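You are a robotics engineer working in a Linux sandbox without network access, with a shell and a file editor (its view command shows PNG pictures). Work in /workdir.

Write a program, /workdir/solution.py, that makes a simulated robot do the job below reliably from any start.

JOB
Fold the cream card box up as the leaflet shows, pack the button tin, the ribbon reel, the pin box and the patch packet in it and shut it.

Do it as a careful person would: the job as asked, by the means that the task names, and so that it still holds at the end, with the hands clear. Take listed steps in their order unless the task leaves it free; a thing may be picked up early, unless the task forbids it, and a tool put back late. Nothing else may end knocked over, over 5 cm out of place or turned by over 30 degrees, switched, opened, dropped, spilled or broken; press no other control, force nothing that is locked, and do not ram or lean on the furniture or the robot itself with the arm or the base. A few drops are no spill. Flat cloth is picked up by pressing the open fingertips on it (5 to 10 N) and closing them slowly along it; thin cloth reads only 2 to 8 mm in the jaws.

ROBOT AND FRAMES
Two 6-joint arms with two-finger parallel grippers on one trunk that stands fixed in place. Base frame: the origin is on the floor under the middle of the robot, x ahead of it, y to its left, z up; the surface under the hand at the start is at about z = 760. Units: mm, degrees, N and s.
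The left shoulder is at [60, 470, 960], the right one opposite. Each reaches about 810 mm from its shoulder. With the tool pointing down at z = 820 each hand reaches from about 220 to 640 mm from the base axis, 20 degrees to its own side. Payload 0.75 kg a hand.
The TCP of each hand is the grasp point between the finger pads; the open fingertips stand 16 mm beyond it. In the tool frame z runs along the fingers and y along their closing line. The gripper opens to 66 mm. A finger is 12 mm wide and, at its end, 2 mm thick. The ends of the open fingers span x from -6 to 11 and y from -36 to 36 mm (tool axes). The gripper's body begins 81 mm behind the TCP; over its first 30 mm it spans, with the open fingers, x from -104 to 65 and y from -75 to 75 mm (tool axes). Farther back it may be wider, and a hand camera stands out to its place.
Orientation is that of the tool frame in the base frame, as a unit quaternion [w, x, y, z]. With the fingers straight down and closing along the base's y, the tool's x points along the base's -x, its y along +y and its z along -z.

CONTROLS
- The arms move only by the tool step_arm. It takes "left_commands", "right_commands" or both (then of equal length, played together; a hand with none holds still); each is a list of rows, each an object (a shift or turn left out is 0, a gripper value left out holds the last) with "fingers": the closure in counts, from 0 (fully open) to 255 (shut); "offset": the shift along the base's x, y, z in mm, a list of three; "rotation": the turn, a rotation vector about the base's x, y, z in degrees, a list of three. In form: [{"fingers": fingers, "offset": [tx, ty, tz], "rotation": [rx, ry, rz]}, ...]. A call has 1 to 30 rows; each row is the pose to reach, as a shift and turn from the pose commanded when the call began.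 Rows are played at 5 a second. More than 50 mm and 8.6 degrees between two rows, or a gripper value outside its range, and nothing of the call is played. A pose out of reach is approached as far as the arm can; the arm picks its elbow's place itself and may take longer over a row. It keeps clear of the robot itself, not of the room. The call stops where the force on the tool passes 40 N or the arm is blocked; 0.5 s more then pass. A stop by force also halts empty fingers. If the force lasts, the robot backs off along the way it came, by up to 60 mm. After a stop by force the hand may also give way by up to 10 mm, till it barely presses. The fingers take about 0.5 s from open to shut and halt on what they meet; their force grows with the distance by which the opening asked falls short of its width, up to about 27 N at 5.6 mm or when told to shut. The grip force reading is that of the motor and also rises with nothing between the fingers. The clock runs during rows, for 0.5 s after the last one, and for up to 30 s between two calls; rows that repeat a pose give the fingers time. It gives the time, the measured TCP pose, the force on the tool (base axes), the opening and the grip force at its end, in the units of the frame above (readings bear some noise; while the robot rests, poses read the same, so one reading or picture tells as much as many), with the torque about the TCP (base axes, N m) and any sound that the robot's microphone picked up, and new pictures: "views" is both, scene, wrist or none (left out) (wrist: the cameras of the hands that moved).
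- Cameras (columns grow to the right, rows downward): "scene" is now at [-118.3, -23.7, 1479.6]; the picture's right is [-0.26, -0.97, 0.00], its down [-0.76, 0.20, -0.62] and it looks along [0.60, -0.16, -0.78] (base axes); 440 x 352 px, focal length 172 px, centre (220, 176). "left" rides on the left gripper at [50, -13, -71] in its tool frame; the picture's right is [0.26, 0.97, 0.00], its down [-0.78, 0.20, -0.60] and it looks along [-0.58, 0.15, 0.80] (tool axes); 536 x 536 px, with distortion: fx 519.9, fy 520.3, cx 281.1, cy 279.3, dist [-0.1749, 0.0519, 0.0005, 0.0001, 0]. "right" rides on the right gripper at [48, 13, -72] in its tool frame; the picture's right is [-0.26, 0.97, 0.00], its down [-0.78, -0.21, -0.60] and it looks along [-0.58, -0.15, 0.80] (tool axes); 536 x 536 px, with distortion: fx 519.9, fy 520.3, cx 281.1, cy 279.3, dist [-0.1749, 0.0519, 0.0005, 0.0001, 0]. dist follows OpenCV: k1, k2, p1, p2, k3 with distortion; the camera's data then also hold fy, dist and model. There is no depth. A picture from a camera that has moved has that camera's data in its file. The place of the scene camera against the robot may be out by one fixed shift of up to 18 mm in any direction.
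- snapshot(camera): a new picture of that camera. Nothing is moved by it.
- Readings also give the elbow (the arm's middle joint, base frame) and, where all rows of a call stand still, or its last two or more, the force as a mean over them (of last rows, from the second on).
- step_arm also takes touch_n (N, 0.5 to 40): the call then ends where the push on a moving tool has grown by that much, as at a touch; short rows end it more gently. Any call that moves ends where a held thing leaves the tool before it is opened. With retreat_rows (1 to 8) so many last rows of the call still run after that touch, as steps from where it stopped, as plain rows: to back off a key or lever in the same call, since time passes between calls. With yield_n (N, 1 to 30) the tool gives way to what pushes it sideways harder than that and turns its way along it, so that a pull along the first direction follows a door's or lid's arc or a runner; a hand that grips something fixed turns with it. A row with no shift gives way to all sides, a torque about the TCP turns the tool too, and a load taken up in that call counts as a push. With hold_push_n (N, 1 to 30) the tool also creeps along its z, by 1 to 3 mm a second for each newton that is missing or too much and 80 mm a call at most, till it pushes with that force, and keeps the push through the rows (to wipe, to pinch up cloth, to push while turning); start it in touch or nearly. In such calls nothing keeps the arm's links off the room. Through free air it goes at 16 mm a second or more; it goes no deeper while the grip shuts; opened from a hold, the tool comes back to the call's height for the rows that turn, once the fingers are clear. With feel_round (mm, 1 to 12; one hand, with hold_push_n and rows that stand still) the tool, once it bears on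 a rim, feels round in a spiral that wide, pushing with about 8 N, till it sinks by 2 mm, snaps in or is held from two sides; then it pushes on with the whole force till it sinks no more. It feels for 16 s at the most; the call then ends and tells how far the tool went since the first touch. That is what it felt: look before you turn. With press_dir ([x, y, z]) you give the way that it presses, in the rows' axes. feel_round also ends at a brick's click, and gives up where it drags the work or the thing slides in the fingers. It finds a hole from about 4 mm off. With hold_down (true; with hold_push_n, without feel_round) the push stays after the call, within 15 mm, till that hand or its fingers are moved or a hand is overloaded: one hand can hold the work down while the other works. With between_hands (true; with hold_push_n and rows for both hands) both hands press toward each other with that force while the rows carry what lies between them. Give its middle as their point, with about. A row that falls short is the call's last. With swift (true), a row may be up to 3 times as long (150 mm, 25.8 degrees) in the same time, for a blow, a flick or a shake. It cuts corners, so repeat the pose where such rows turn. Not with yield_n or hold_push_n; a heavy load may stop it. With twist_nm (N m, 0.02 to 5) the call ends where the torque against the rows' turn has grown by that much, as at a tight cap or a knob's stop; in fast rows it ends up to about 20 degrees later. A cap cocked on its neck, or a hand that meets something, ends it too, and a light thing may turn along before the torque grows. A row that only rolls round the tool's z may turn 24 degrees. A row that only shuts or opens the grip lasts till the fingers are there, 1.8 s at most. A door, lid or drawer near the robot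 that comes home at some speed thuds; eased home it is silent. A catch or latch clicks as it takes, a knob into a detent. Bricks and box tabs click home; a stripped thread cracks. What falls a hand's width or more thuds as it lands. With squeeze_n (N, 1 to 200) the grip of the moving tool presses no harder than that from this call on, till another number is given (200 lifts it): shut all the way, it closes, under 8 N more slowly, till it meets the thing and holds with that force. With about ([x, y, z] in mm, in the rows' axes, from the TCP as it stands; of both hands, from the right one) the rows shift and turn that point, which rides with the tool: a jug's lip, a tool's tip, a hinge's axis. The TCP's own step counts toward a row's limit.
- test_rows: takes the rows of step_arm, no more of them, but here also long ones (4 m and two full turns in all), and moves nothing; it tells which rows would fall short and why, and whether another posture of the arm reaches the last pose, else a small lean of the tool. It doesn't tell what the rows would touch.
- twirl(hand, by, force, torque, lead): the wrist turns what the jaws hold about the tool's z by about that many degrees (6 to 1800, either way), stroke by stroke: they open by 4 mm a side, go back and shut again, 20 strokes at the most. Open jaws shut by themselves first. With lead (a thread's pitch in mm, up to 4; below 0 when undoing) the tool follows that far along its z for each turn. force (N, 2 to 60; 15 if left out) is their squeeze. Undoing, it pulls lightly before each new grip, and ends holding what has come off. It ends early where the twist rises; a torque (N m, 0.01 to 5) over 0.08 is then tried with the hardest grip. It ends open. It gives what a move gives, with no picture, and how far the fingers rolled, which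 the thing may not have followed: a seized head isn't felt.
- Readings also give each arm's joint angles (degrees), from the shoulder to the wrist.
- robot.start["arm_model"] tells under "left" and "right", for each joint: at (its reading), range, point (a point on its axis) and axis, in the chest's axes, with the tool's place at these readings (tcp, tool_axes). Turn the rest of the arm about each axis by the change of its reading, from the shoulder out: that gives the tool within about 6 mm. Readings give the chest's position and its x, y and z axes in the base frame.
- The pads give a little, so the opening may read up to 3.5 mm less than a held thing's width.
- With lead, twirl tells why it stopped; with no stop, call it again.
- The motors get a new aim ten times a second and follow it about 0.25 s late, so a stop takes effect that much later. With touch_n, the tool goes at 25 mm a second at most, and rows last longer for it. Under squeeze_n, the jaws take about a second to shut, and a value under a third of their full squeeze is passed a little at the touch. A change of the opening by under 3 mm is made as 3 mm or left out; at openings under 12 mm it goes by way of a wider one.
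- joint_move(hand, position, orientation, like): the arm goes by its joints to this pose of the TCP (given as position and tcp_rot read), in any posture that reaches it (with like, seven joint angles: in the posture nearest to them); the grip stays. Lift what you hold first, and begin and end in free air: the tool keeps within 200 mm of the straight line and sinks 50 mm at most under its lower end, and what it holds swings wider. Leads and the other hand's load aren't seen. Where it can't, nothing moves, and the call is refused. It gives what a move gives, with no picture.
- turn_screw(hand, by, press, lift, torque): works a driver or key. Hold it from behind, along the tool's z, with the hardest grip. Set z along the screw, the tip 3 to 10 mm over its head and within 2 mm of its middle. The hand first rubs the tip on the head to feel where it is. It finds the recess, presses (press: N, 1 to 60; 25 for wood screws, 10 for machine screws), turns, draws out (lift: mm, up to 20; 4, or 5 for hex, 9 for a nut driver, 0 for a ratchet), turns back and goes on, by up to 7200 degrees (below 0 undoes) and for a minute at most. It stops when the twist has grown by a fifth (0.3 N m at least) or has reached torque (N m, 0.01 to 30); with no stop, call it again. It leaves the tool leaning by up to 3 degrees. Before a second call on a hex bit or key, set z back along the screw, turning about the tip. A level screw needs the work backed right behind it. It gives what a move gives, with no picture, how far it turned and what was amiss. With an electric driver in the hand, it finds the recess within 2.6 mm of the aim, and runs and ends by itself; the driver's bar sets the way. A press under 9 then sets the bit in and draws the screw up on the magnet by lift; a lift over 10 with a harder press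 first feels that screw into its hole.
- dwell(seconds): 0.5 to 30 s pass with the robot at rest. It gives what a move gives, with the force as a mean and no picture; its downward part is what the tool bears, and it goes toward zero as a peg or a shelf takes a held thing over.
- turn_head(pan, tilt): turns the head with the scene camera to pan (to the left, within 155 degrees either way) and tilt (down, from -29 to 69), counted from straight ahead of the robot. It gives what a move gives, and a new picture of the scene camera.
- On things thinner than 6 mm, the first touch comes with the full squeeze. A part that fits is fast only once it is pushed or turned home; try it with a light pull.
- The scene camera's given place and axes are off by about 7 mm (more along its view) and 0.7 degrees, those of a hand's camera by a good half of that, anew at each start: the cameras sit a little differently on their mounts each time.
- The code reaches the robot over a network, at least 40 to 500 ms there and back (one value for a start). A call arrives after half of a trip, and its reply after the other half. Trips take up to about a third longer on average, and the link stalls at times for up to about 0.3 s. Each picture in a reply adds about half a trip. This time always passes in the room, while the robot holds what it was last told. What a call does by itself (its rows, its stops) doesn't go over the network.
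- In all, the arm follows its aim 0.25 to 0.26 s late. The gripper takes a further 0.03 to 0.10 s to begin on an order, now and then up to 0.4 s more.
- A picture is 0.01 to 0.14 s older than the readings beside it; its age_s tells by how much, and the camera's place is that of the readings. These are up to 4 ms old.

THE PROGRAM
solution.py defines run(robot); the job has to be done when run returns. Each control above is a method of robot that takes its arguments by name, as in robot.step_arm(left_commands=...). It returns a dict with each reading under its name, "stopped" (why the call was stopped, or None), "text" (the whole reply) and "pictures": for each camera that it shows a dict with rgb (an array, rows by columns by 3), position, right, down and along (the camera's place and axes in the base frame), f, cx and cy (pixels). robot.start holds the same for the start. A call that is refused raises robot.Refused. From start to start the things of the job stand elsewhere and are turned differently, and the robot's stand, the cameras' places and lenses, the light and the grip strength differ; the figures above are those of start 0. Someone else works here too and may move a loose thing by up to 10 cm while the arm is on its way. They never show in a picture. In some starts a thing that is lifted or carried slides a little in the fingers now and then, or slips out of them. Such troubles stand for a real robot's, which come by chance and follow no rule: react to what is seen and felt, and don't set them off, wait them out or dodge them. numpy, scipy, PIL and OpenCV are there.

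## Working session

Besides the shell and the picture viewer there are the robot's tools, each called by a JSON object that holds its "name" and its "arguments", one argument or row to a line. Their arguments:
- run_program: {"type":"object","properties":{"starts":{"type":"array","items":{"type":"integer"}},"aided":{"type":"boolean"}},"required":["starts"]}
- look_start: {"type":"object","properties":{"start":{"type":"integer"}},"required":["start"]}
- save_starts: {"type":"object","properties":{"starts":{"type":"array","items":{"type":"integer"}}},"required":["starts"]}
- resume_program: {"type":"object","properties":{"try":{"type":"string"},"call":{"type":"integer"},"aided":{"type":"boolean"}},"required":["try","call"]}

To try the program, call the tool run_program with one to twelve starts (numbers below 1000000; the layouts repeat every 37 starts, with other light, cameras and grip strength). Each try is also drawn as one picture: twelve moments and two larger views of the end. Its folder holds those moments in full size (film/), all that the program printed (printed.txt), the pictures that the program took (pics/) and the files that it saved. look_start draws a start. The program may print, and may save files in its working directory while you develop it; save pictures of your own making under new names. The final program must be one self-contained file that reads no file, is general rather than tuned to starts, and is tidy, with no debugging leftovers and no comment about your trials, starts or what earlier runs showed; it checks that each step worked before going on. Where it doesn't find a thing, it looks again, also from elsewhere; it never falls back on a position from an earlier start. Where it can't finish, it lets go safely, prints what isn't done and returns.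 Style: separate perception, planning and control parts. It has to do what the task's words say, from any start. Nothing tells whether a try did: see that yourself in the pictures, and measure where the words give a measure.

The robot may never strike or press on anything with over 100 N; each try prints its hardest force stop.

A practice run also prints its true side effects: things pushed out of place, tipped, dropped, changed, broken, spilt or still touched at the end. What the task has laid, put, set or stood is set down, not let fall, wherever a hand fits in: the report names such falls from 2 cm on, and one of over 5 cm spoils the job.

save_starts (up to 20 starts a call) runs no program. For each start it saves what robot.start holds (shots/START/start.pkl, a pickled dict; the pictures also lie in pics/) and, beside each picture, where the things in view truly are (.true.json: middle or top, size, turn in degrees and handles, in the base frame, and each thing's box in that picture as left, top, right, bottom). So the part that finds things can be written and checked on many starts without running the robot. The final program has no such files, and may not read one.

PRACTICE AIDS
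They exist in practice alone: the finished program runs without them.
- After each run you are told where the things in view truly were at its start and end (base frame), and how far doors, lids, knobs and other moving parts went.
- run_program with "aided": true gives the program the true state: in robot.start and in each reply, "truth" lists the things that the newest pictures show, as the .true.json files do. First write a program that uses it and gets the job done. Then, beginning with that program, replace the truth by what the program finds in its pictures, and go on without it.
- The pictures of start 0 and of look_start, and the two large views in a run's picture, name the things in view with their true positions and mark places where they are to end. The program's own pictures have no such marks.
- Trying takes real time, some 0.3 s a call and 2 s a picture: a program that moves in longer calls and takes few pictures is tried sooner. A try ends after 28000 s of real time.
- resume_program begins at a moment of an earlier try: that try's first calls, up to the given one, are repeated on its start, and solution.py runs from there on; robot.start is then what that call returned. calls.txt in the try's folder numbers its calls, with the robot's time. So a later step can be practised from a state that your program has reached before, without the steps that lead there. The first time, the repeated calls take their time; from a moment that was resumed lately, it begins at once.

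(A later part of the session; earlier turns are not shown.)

View /workdir/runs/074_start7/film.png

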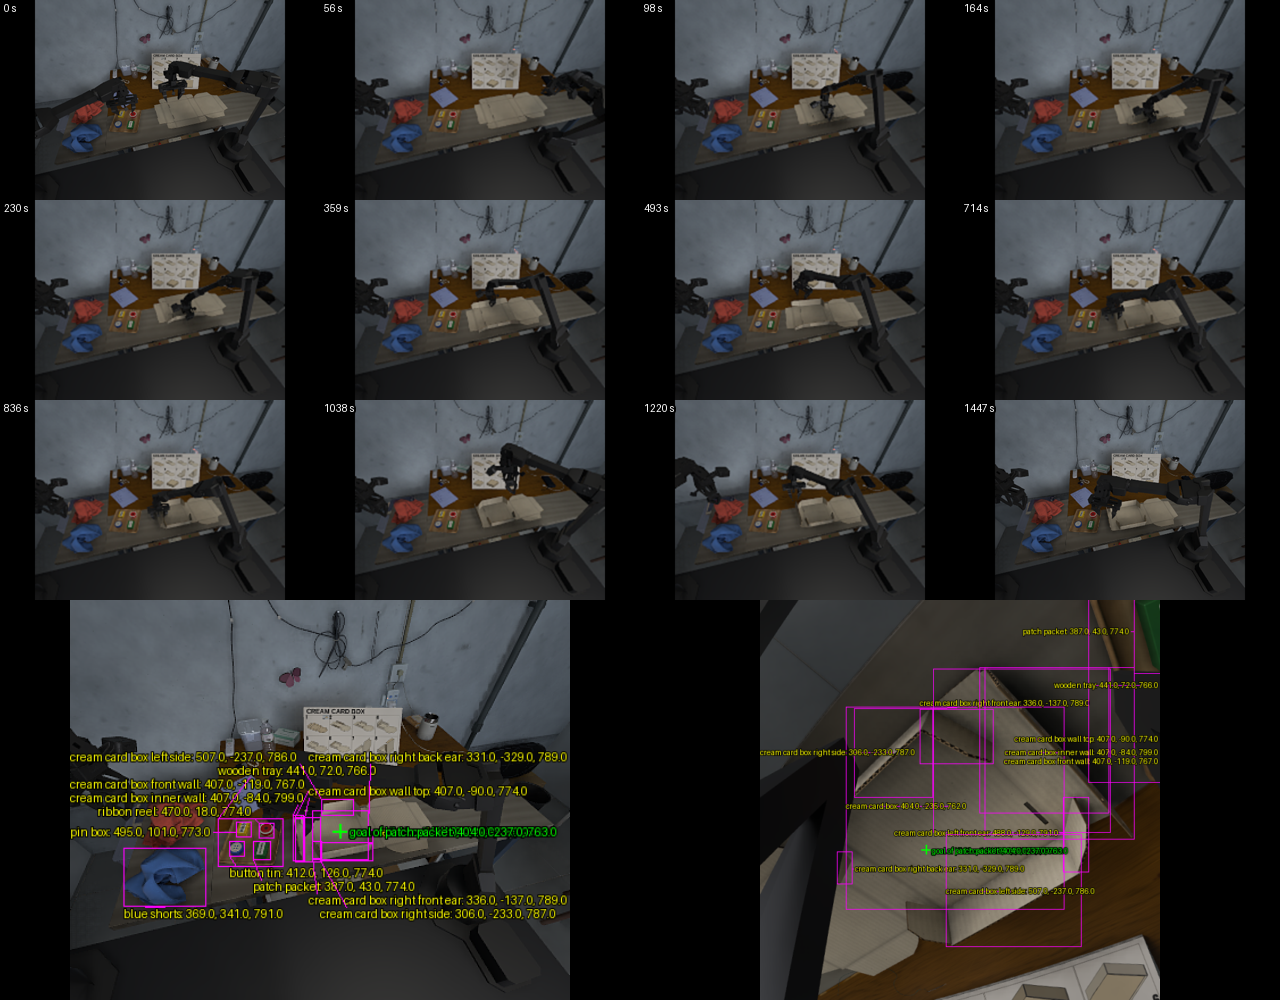

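```bash
cd /workdir && wc -l src/*.py dev/shim.py dev/lid.py && cat src/c_planning.py
```

```text
  326 src/a_geometry.py
  424 src/b_perception.py
  273 src/c_planning.py
  315 src/d_control.py
  207 src/e_job.py
  101 dev/shim.py
   59 dev/lid.py
 1705 total


# ======================================================================================
# Planning
# ======================================================================================

HULL = np.array([(x, y, -81) for x in (-104, 65) for y in (-75, 75)]
                + [(x, y, 17) for x in (-6, 11) for y in (-36, 36)] + [(0, 0, -200)], float)


class Room:
    """Where a hand may go freely: over the things on the table and short of the leaflet."""

    def __init__(self):
        self.leaflet_x = 550.0
        self.height = 88.0  # over the table

    def overreach(self, T):
        """How far a hand at T stands out toward the leaflet."""
        x, _, z = (apply(T, HULL) - (0, 0, TABLE)).T
        return max(0.0, np.minimum(x - self.leaflet_x - 0.25 * z, 3 * (320 - z)).max())

    def allows(self, T):
        return apply(T, HULL)[:, 2].min() > TABLE + self.height and not self.overreach(T) and T[0, 3] > 240


def viewpoint(arm, R, target, distance):
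    """The tool pose of orientation R whose camera looks at a point from that far."""
    camera = R @ arm.mount()[:3, :3]
    return pose(camera, target - camera[:, 2] * distance) @ inv(arm.mount())


def viewpoints(arm, room, target, distances, pitches=(0, 20), rolls=(0,), turn=30):
    """All the tool poses, with their joint angles, from which a hand can well look at a point."""
    found = []
    for yaw, pitch, roll, distance in itertools.product(range(-180, 180, turn), pitches, rolls, distances):
        T = viewpoint(arm, rot('z', yaw) @ rot('y', pitch) @ rot('x', roll) @ DOWN, target, distance)
        if room.allows(T) and arm.ease(T) > 8 and abs(arm.joints(T)[3]) < 85:
            found.append((T, arm.joints(T)))
    return found


def slant(box, name, camera):
    """How far a camera is from looking along a panel.  From far off that line, two angles look alike."""
    parent, middle, outward, _ = PANELS[name]
    x, y, z = apply(inv(box.pose @ panel_frames(box.angles)[parent]), camera[:3, 3]) - (*middle, 0)
    out = np.dot((x, y), outward)
    return abs(bearing((out, z)) - min(box.angles[name], 40)) * min(1.0, np.hypot(out, z) / 150)


def calibration_tour(arm, room, box, targets, q, count):
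    """Viewpoints in postures as unlike as may be, in a short order that begins with a distant one."""
    rim = SAMPLES[(SAMPLES[:, 5] < 0) & (SAMPLES[:, 6] < 0), 1:3]
    rim = apply(box.pose, np.c_[rim, np.zeros(len(rim))])

    def telling(T):
        camera = T @ arm.mount()
        x, y, z = apply(inv(camera), rim).T
        return camera[2, 2] < -0.62 and np.sum((abs(y) < 0.5 * z) & (abs(x) < np.where(y < -0.2 * z, 0.5, 0.3) * z)) > 85

    found = [(T, joints, distance) for target in targets for distance in (270, 330, 400)
             for T, joints in viewpoints(arm, room, box.point(*target, 0), [distance], (-20, 5, 30), (-35, 0, 35))
             if abs(joints[5]) < 150 and joints[4] > 24 and telling(T)]
    if len(found) < count:
        raise Unfinished('the %s hand cannot get a view of the box' % arm.side)
    marks = np.array([np.r_[joints * (1.5, 1, 1, 1.2, 1, 0.6), distance / 6] for _, joints, distance in found])
    chosen = [int(np.argmin([abs(joints - q).sum() - 2 * distance for _, joints, distance in found]))]
    while len(chosen) < count:
        chosen.append(int(np.linalg.norm(marks[:, None] - marks[chosen], axis=2).min(1).argmax()))
    order = [chosen.pop(0)]
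    while chosen:
        order.append(chosen.pop(int(abs(marks[chosen, :6] - marks[order[-1], :6]).max(1).argmin())))
    return [found[k][0] for k in order]


def easiest(arm, options, path_of, cost=lambda option: 0.0):
    """Of several ways to do a thing, the one that the arm does with most ease."""
    rated = [(arm.ease(*path_of(option)), option) for option in options]
    rated = [(min(ease, 14) - cost(option), option) for ease, option in rated if ease > 0]
    if not rated:
        raise Unfinished('the %s hand does not reach' % arm.side)
    return max(rated, key=lambda pair: pair[0])[1]


class Crease:
    """A crease that lies on the table, seen in section: u runs outward from it, z up.

    It is bent in strokes: one fingertip stands on the card at a depth inside the crease and holds it down,
    while the hand tilts about that fingertip and closes, so that the other finger carries the panel over.
    """
    RELIEF = 0.12  # how the inner faces of the fingers draw back from their tips

    def __init__(self, box, name, flip=False, lean=0.0, along=0.0):
        _, middle, outward, outline = PANELS[name]
        self.out = box.pose[:3, :3] @ (*outward, 0)
        self.axis = np.cross(self.out, (0, 0, 1))
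        self.origin = box.point(*middle, 0) + along * self.axis
        self.upright = box.facing(rot('z', (90 if outward[0] else 0) + (180 if flip else 0)))
        self.sign = np.sign(self.upright[:, 1] @ self.out)
        self.name, self.lean = name, lean
        self.most_tilt = 50.0 if name in ('front', 'inner') else 45.0
        self.links = [(max((np.array(outline) - middle) @ outward), 0.0)]  # lengths, and bends before them
        if name == 'inner':
            self.links = [(49.1, 0.0)]
        elif name == 'front':
            self.links = [(51.1, 0.0), (6.7, box.angles['top']), (3.0, box.angles['inner'])]

    def at(self, tilt, gap, depth, lift=0.0):
        """The tool pose with the inner fingertip on the card."""
        R = rot(self.axis, tilt) @ rot(self.out, self.lean * np.clip(tilt / 22, 0, 1)) @ self.upright
        corner = -4.9 * np.sign((rot(self.out, self.lean) @ self.upright)[2, 0]) if self.lean else 0.0
        return tip_pose(R, self.origin - depth * self.out + (0, 0, CARD + lift), -self.sign * gap / 2, corner)

    def extent(self):
        """Poses that span what strokes ask of the arm."""
        return [self.at(tilt, OPEN - 1.2 * tilt, 8 + 0.7 * tilt) for tilt in np.linspace(0, self.most_tilt, 6)]

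    def face(self, angle, side=1):
        """Points (u, z) along the outer face of the bent panel, or with side -1 its inner face."""
        start, points = np.array([0, CARD / 2]), []
        for length, bend in self.links:
            angle += bend
            points.append(start + np.outer(np.linspace(0, length, 100), heading(angle))
                          + side * CARD / 2 * heading(angle - 90))
            start = start + length * heading(angle)
        return np.vstack(points)

    def from_tip(self, angle, depth, tilt, side=1):
        """That face along the closing line and up the fingers, counted from the inner fingertip."""
        points = self.face(angle, side) - (-depth, CARD - 1)
        return points @ heading(tilt), points @ heading(tilt + 90)

    def gap(self, angle, depth, tilt):
        """The opening at which the outer finger touches the panel."""
        across, up = self.from_tip(angle, depth, tilt)
        return max((across - self.RELIEF * up)[up > (-3.5 if angle < 90 else 0)], default=0.0)

    def depth(self, angle):
        """How far inside the crease the inner fingertip can stand while the outer one clears the panel."""
        margin = 7.0 if angle < 15 else 5.0 if angle < 45 else 6.5
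        return float(min(OPEN - margin - self.face(angle)[:, 0].max(), sum(length for length, _ in self.links) + 4))

    def stroke(self, start, goal, depth):
        """Rows of (angle, tilt, gap).  First the panel's edge rides on the outer finger, later its tip pushes."""
        across, up = self.from_tip(start, depth, 0)
        edge = int(np.argmax(across)) if start < 60 else -1
        rows = []
        for angle in np.r_[np.arange(start + 5, goal - 2, 5.0), goal]:
            points = self.face(angle) - (-depth, CARD - 1)
            ride = bearing(points[edge]) - np.degrees(np.arcsin(min(1, up[edge] / np.linalg.norm(points[edge]))))
            push = bearing(points[-35])
            tilt = ride if angle < 75 else push if angle > 130 else max(ride, min(push, angle - 55))
            tilt = min(tilt, self.most_tilt)
            inner_across, inner_up = self.from_tip(angle, depth, tilt, -1)
            room = min((inner_across + self.RELIEF * inner_up)[inner_up > 3], default=99.0)
            if (ride > self.most_tilt and angle - tilt < 52) or room < 0.5:
                break
            rows.append((angle, tilt, self.gap(angle, depth, tilt)))
        return rows


def plan_crease(arm, box, name):
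    options = [Crease(box, name, flip, lean) for lean in (0, 9, -9, 16, -16) for flip in (False, True)]
    return easiest(arm, options, Crease.extent,
                   lambda crease: 0.5 * abs(crease.lean) + 0.01 * abs(arm.joints(crease.at(0, OPEN, 8))[5]))


def plan_ear(arm, box, sx, sy):
    """Poses and gaps for an ear: one fingertip stands in the corner of the floor, the other sweeps round it.

    The standing finger also keeps the side from leaning in, which would dig the ear into the card under it.
    """
    sweep = ((42, 66), (58, 66), (76, 66), (92, 66), (106, 62), (115, 50), (119, 36), (120, 22), (120, 12), (120, 4))

    def path(flip):
        rows = []
        for angle, gap in sweep:
            R = rot('z', bearing(heading(angle) * (sx, sy))) @ rot('y', -5 if gap > 30 else -8)
            R = box.facing(R @ rot('z', 90 if flip else -90))
            rows.append((tip_pose(R, box.point(85 * sx, 53 * sy, CARD), gap / 2 if flip else -gap / 2), gap))
        return rows

    return easiest(arm, (path(False), path(True)), lambda rows: [T for T, _ in rows],
                   lambda rows: 0.02 * abs(arm.joints(rows[3][0])[5]))


def plan_shift(arm, box, places, sides=(-1, 1)):
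    """A side wall, and poses with the jaws across it: where it stands, and with the box at each of the places."""
    def path(option):
        sx, y, turn = option
        R = rot('z', turn) @ DOWN
        lean = 32 * heading(min(90.0, box.angles[signed('side', sx)]))[0]
        return ([box.pose @ tip_pose(R, (sx * (96.5 + lean), y, 33))]
                + [on_table(*place) @ tip_pose(R, (sx * 96.5, y, 35)) for place in places])

    options = [(sx, y, turn) for sx in sides if box.angles[signed('side', sx)] > 60
               for y in (0, -20, 20) for turn in (90, -90)]
    best = easiest(arm, options, path, lambda option: 0.05 * abs(option[1]) + 0.02 * abs(arm.joints(path(option)[0])[5]))
    return signed('side', best[0]), path(best)


def across(box, x, rear, front, turn=0.0, lean=0.0):
    """Pose and gap with the fingertips at two points (y, z) of the box's section at x."""
    line, middle = np.subtract(front, rear), np.add(front, rear) / 2
    R = box.facing(rot('x', bearing(line)) @ rot('y', lean) @ rot('z', turn))
    return tip_pose(R, box.point(x, *middle)), float(np.linalg.norm(line))


def section(name, y, out=0.0, **angles):
    """Where the line y of the flat blank comes to lie, as (y, z), on the outer face of its panel."""
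    return apply(panel_frames(angles)[name], (0, y, -out))[1:]


def on_hem(slope, radius):
    """A point on the inner wall's upper face while that hangs from the upright front wall at a slope."""
    return section('inner', 149.3 + radius, front=90, top=20, inner=70 + slope)


def lowest(path):
    """How near the body of the hand comes to the table."""
    return min(apply(T, HULL[:4])[:, 2].min() for T in path) - TABLE


def clearance(A, B):
    """The distance between the bodies of two hands."""
    low, high = np.array([-104, -75, -135]), np.array([65, 75, -81])
    grid = np.array(list(itertools.product(*np.linspace(low, high, 5).T)))
    beyond_box = [np.maximum(low - p, p - high) for p in (apply(inv(A) @ B, grid), apply(inv(B) @ A, grid))]
    return min((np.linalg.norm(np.maximum(d, 0), axis=1) + np.minimum(d.max(1), 0)).min() for d in beyond_box)


def plan_wall(arm, box, others):
    """For the left hand, from the front: raising the wall, and laying the inner wall over."""
    def paths(option):
        tilt, lean, turn = option
        lift, lay = [], []
        for angle in np.linspace(box.angles['front'] - 12, 90, 7):
            point = section('front', 91.5 + np.interp(angle, (55, 90), (36, 46)), front=angle)
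            lift.append(across(box, -62, point + OPEN * heading(132), point, turn, lean))
        for slope in (-20, -5, 8, 20, 30):
            point, down = on_hem(slope, 30), np.interp(slope, (-15, 25), (48, tilt))
            lay.append(across(box, -62, point, (94, point[1] - (94 - point[0]) * np.tan(np.radians(down))), turn, lean))
        return lift, lay

    def poses(option):
        return [T for path in paths(option) for T, _ in path]

    def cost(option):
        near = min(clearance(A, B) for A in poses(option)[-2:] for B in others)
        return (0.1 * (abs(option[1]) + option[0]) + 0.2 * abs(wrap(option[2], 180))
                + max(0.0, 34 - lowest(poses(option))) + 0.5 * max(0.0, 12 - near))

    return paths(easiest(arm, itertools.product((32, 39, 46), (0, 10, -10), (0, 180, 168, -168)), poses, cost))


def plan_press(arm, box, other, q):
    """For the left hand: its shut fingers come down aslant across the top of the front wall."""
    def path(option):
        tilt, yaw, turn = option
        R = box.facing(rot('z', yaw) @ rot('x', -tilt) @ rot('z', turn))
        return [tip_pose(R, box.point(-50, 79, z)) for z in (90, 64, 56)]

    def cost(option):
        return (max(0.0, 34 - lowest(path(option))) + 0.5 * max(0.0, 30 - clearance(path(option)[-1], other))
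                + 0.02 * abs(arm.joints(path(option)[0]) - q).max())

    return path(easiest(arm, itertools.product((40, 48), (30, 45), range(-180, 180, 30)), path, cost))


def plan_tuck(box):
    """For the right hand, astride the front wall: the inner fingertip swings the inner wall down to it."""
    points = [on_hem(-5, 40) + (0, 12)] + [on_hem(slope, 41) for slope in (5, 20, 35, 50, 62, 74)] + [(83, 19)]
    return [across(box, 58, (y, z), (np.interp(z, (25, 50), (94, 101)), z), 0, 12) for y, z in points]
```

```bash
cd /workdir && cat src/d_control.py
```

```text
# ======================================================================================
# Control
# ======================================================================================

class Link:
    """The robot, and its newest reply."""

    def __init__(self, robot):
        self.robot = robot
        self.reply = robot.start
        self.clicks = 0
        self.hands = []

    def call(self, control, **arguments):
        reply = getattr(self.robot, control)(**arguments)
        if 'left_position' in reply:
            self.reply = reply
        self.clicks += sum(line.count('click') for line in re.findall('heard.*', reply['text']))
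        return reply

    def picture(self, camera):
        return self.call('snapshot', camera=camera)['pictures'][camera]


class Hand:
    """Moves one soft arm along true poses: its orders allow for sag, friction and the push that is wanted."""

    def __init__(self, link, side, room):
        self.link, self.side, self.room, self.arm = link, side, room, Arm(side)
        self.q = self.joints()  # what the arm is meant to be at
        self.gap = OPEN
        self.push = np.zeros(3)
        self.slack = np.zeros(6)  # at which end of its friction each joint stands
        self.bias = np.zeros(6)
        self.ordered = forward(side, self.q - SAG * weight_torques(joint_frames(side, self.q)))
        self.in_step = False  # whether the robot's commanded pose is known to be self.ordered
        self.lost_hold = False
        link.hands.append(self)

    def reading(self, name):
        return self.link.reply[self.side + '_' + name]

    def read_pose(self):
        w, x, y, z = self.reading('tcp_rot')
        return pose(Rotation.from_quat((x, y, z, w)).as_matrix(), self.reading('position'))

    def joints(self):
        return inverse(self.side, self.read_pose())

    def now(self):
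        return self.arm.tool(self.joints())

    def aim(self):
        return self.arm.tool(self.q)

    def opening(self):
        return self.reading('finger_gap')

    def force(self):
        return np.array(self.link.reply.get(self.side + '_mean force', self.reading('wrist_force')))

    def error(self):
        return apply(self.now(), TIP) - apply(self.aim(), TIP)

    def order(self, q):
        """The pose to command so that the joints come to q and the fingertips push with self.push."""
        chain = joint_frames(self.side, q)
        weight, load = weight_torques(chain), torques(chain, apply(chain[-1], TIP), self.push)
        loaded = 1.7 * np.clip(load / 4, -1, 1)
        self.slack = np.clip(self.slack + 5 * (q - self.q) + np.clip(0.15 * load, -0.4, 0.4),
                             np.maximum(loaded, 0) - 1, np.minimum(loaded, 0) + 1)
        self.q = q
        friction = np.array([0.18, 0.2 + 0.085 * abs(weight[1]), 0.33, 0.2, 0.23, 0.15])
        return forward(self.side, q - SAG * weight + COMPLIANCE * load + self.slack * friction + self.bias)

    def row(self, T, gap):
        return {'offset': (T[:3, 3] - self.ordered[:3, 3]).tolist(),
                'rotation': rotvec(T[:3, :3] @ self.ordered[:3, :3].T).tolist(),
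                'fingers': float(np.clip((65.9 - gap) / 0.2595, 0, 255)) if gap > 0 else 255.0}

    def send(self, orders, **options):
        """Plays (pose, gap) orders, while another hand keeps up its push.  Tells whether they ran to their end."""
        while orders:
            distance, angle = apart(self.ordered, orders[0][0])
            steps = int(max(distance / 45, angle / 8)) + 1
            orders = [(blend(self.ordered, orders[0][0], k / steps), orders[0][1]) for k in range(1, steps)] + orders
            played = {self: orders[:30]}
            played.update({other: [(other.order(other.q), other.gap)] * len(played[self])
                           for other in self.link.hands if other is not self and other.push.any()})
            reply = self.link.call('step_arm', **options, **{
                hand.side + '_commands': [hand.row(*order) for order in rows] for hand, rows in played.items()})
            done = len(played[self])
            if 'out of reach' in reply['text']:
                self.in_step = False
            for hand, rows in played.items():
                hand.ordered = hand.read_pose() if reply['stopped'] else rows[-1][0]
                hand.in_step &= not reply['stopped']
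            if reply['stopped'] and 'held thing left' not in reply['stopped']:
                for hand in played:
                    hand.q, hand.push, hand.slack, hand.bias = hand.joints(), np.zeros(3), np.zeros(6), np.zeros(6)
                return False
            if reply['stopped']:
                self.lost_hold = True
                done = int(re.search(r'row (\d+)', reply['stopped']).group(1)) - 1
            orders = orders[done:]
        return True

    def follow(self, path, speed=6.0, gap=None, hold=0, push=(0, 0, 0), **options):
        """Goes along poses, or (pose, gap) pairs, at speed mm a row, and stays for hold more rows."""
        if gap is not None:
            self.gap = gap
        waypoints, start = [], self.aim()
        for item in path:
            T, end_gap = item if isinstance(item, tuple) else (item, self.gap)
            distance, angle = apart(start, T)
            steps = int(max(distance / speed, angle / min(7.0, 0.6 * speed))) + 1
            waypoints += [(self.arm.joints(blend(start, T, t)), self.gap + t * (end_gap - self.gap))
                          for t in np.arange(1, steps + 1) / steps]
            start, self.gap = T, end_gap
        if any(q is None for q, _ in waypoints):
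            raise Unfinished('a pose is out of the %s hand\'s reach' % self.side)
        waypoints += [(waypoints[-1][0] if waypoints else self.q, self.gap)] * hold
        orders = []
        for q, row_gap in waypoints:
            self.push = self.push + np.clip(np.asarray(push, float) - self.push, -3, 3)
            orders.append((self.order(q), row_gap))
        return self.send(orders, **options)

    def travel(self, T, gap=None, hold=0):
        """A free move along a line in joint space, kept from dipping and from swinging out to the leaflet."""
        start, end = self.q, self.arm.joints(T)
        if end is None:
            raise Unfinished('a pose is out of the %s hand\'s reach' % self.side)
        floor = min(self.aim()[2, 3], T[2, 3])
        allowed = max(self.room.overreach(self.aim()), self.room.overreach(T))
        path, previous = [self.aim()], self.aim()
        for t in np.linspace(0, 1, int(abs(end - start).max() / 2) + 2)[1:]:
            plain = self.arm.tool(start + t * (end - start))
            raised = shift(min(0.0, allowed - self.room.overreach(plain)), 0, max(0.0, floor - plain[2, 3])) @ plain
            here = raised if self.arm.joints(raised) is not None else plain
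            distance, angle = apart(path[-1], here)
            if distance > 34 or angle > 6.9:
                path.append(previous)
            previous = here
        if not self.follow(path[1:] + [T], 35, gap, hold):
            raise Unfinished('the %s hand met something on its way' % self.side)
        self.get_in_step()

    def get_in_step(self):
        """After a stop the commanded pose is uncertain; in free air it can be set anew."""
        if not self.in_step:
            T = self.order(self.q)
            x, y, z, w = Rotation.from_matrix(T[:3, :3]).as_quat().tolist()
            self.link.call('joint_move', hand=self.side, position=T[:3, 3].tolist(), orientation=[w, x, y, z],
                           like=self.reading('joint angles'))
            self.ordered, self.in_step = T, True

    def servo(self, path, speed=3.0, within=1.2, tries=3, limit=28.0, gap=None, hold=0, **options):
        """Follows a path, then leans into what error is left.  Tells whether the hand got there."""
        self.follow(path, speed, gap, hold, **options)
        for _ in range(tries):
            error = np.linalg.norm(self.error())
            if error < within or np.linalg.norm(self.force()) > limit:
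                break
            self.bias = self.bias + (self.q - self.joints()) * min(1.0, 5 / error)
            self.follow([], hold=1, **options)
        return np.linalg.norm(self.error()) < 2 * within

    def relax(self):
        """Takes the leaning back."""
        orders, steps = [], int(abs(self.bias).max() / 0.4) + 1
        if self.bias.any():
            for self.bias in np.linspace(self.bias, np.zeros(6), steps + 1)[1:]:
                orders.append((self.order(self.q), self.gap))
        self.send(orders)

    def trimmed(self, force):
        """The push to ask for next, so that the hand comes to press down with this force."""
        return np.array([*self.push[:2], np.clip(self.push[2] - 0.6 * (force - self.force()[2]), -force - 15, 0)])

    def press(self, force, within=3.0, aside=(0, 0)):
        push = (*aside, min(self.push[2], -0.7 * force))
        for _ in range(5):
            self.follow([], hold=max(2, int(abs(push[2] - self.push[2]) / 3) + 1), push=push)
            if abs(self.force()[2] - force) < within:
                break
            push = self.trimmed(force)

    def stand(self, T, force, gap=OPEN):
        """Sets the fingertips down from above at the pose T, and presses."""
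        self.servo([(above(T, 7), gap)], 10, within=1.0, tries=2)
        self.follow([T], 2)
        self.press(force)

    def over(self, T):
        """The pose straight above T at which the fingertips are clear."""
        return above(T, max(0.0, TABLE + self.room.height - apply(T, TIP)[2]))

    def rise(self):
        """Lets the push go and draws the hand straight up."""
        self.follow([], hold=max(0, int(abs(self.push).max() / 3) - 4))
        self.follow([above(self.aim(), 7)], 3)
        self.bias = np.zeros(6)
        self.follow([self.over(self.aim())], 18)
        self.get_in_step()

    def look(self):
        picture = self.link.picture(self.side)
        view = View(picture, self.now() @ self.arm.mount())
        view.joints = self.joints()
        view.mask_fingers(self.arm.mount(), self.opening(), 7 if self.arm.calibrated else 32)
        return view


def bend(hand, crease, start, goal, depth, outside=0.0):
    """One stroke.  Gives the angle that the panel got to; less than planned where it slipped off the finger."""
    tilt, force = -2.8 if start < 12 else 0.0, 24 if depth < 16 else 20
    hand.travel(hand.over(crease.at(0, OPEN, depth - outside)), OPEN)
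    if outside:
        hand.follow([crease.at(tilt, OPEN, depth - outside, 8)], 10)
    hand.stand(crease.at(tilt, OPEN, depth), force)

    gap, surplus = crease.gap(start, depth, tilt), 0.0
    if start < 32:
        hand.follow([(crease.at(tilt, gap + 2, depth), gap + 2)], 1.5, push=hand.push)
        hand.follow([crease.at(tilt, gap, depth)], 5, gap=0, hold=4, push=hand.push, squeeze_n=9)
        surplus = float(np.clip(hand.opening() - gap + 1, -6, 4))
    rows = crease.stroke(start, goal, depth + surplus)
    if start < 12:
        rows = [(start, t, gap + surplus) for t in (-2, -0.5, 1.5)] + rows

    reached = start
    for part in np.array_split(rows, (len(rows) + 3) // 4) if rows else []:
        riding = start < 32 and part[0][0] - part[0][1] < 38
        path = [(crease.at(t, g - 1, depth), g - (5 if riding else 1)) for _, t, g in part]
        angle, tilt, gap = part[-1]
        ran = hand.follow(path, 6 if riding else 8, path[0][1] if riding else None,
                          push=hand.trimmed(force if angle < 140 else force + 4), squeeze_n=9 if riding else 25)
        if not ran or (riding and hand.opening() < gap - 7):
            break
        reached = angle

    gap = min(OPEN, hand.opening() + 6)
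    hand.follow([(crease.at(tilt, gap, depth), gap)], 2, hand.opening(), push=(0, 0, -14))
    hand.follow([(crease.at(t, OPEN, depth), OPEN) for t in (min(tilt, 25), 0)], 5, push=(0, 0, -10))
    hand.rise()
    return reached


def sweep_ear(hand, rows):
    hand.travel(hand.over(rows[0][0]), OPEN)
    hand.stand(rows[0][0], 23)
    if all(hand.follow([row], 7, push=hand.trimmed(23), squeeze_n=12) for row in rows[1:9]):
        hand.follow([rows[9][0]], gap=0, hold=3, push=hand.push)
        hand.follow(rows[7:3:-1], 4, gap=12, push=(0, 0, -14))
    hand.follow([], gap=62.0, hold=2)
    hand.rise()


def drag(hand, path):
    """Takes the box by a wall and draws it over the table.  Tells whether the jaws held the card."""
    hand.travel(hand.over(path[0]), 34.0)
    hand.follow(path[:1], 9)
    hand.follow([], gap=0, hold=6, squeeze_n=25)
    held = hand.reading('grasp_force') > 10 and hand.opening() < 8
    if held:
        hand.servo(path[1:], 7, within=2.0, tries=2)
        hand.relax()
    hand.follow([], gap=34.0, hold=3)
    hand.rise()
    return held


def raise_wall(hand, lift, lay, inward):
    """Stands the front wall up and lays the inner wall over the ears, as far as it goes with ease."""
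    hand.travel(drawn_back(lift[0][0], 95), OPEN)
    hand.servo(lift[:1], 10, within=2.0, tries=1)
    hand.servo(lift[1:], 4, within=2.0, limit=14, push=3 * inward)
    for step in lay:
        hand.servo([step], within=2.0, limit=14, tries=2, squeeze_n=27)
        if hand.force()[2] > 16:
            break


def swing_down(hand, path):
    hand.follow([(hand.over(path[0][0]), path[0][1])], 15)
    hand.servo(path[:1], 8, tries=2)
    for step in path[1:]:
        hand.servo([step], within=2.5, limit=24, tries=2, squeeze_n=20)


def press_top(presser, press, holder, inward):
    """Presses on the top of the front wall while the other hand's jaws work the tabs over their slots.

    Tells whether they were heard to click.
    """
    clicks = presser.link.clicks
    presser.relax()
    presser.follow([drawn_back(presser.aim(), 70)], 8)
    presser.travel(press[0], 0.0)
    presser.servo(press[1:2], 5, tries=2)
    presser.follow(press[2:], 2)
    for force in (26, 29, 31, 33, 34):
        holder.follow([], gap=13.0, hold=2)
        if presser.link.clicks >= clicks + 2:
            break
        presser.press(force, within=2.0, aside=0.4 * force * inward[:2])
        holder.follow([], gap=0.0, hold=5, squeeze_n=20)
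    holder.follow([], gap=34.0, hold=2)
    holder.relax()
    holder.rise()
    presser.rise()
    return presser.link.clicks > clicks
```

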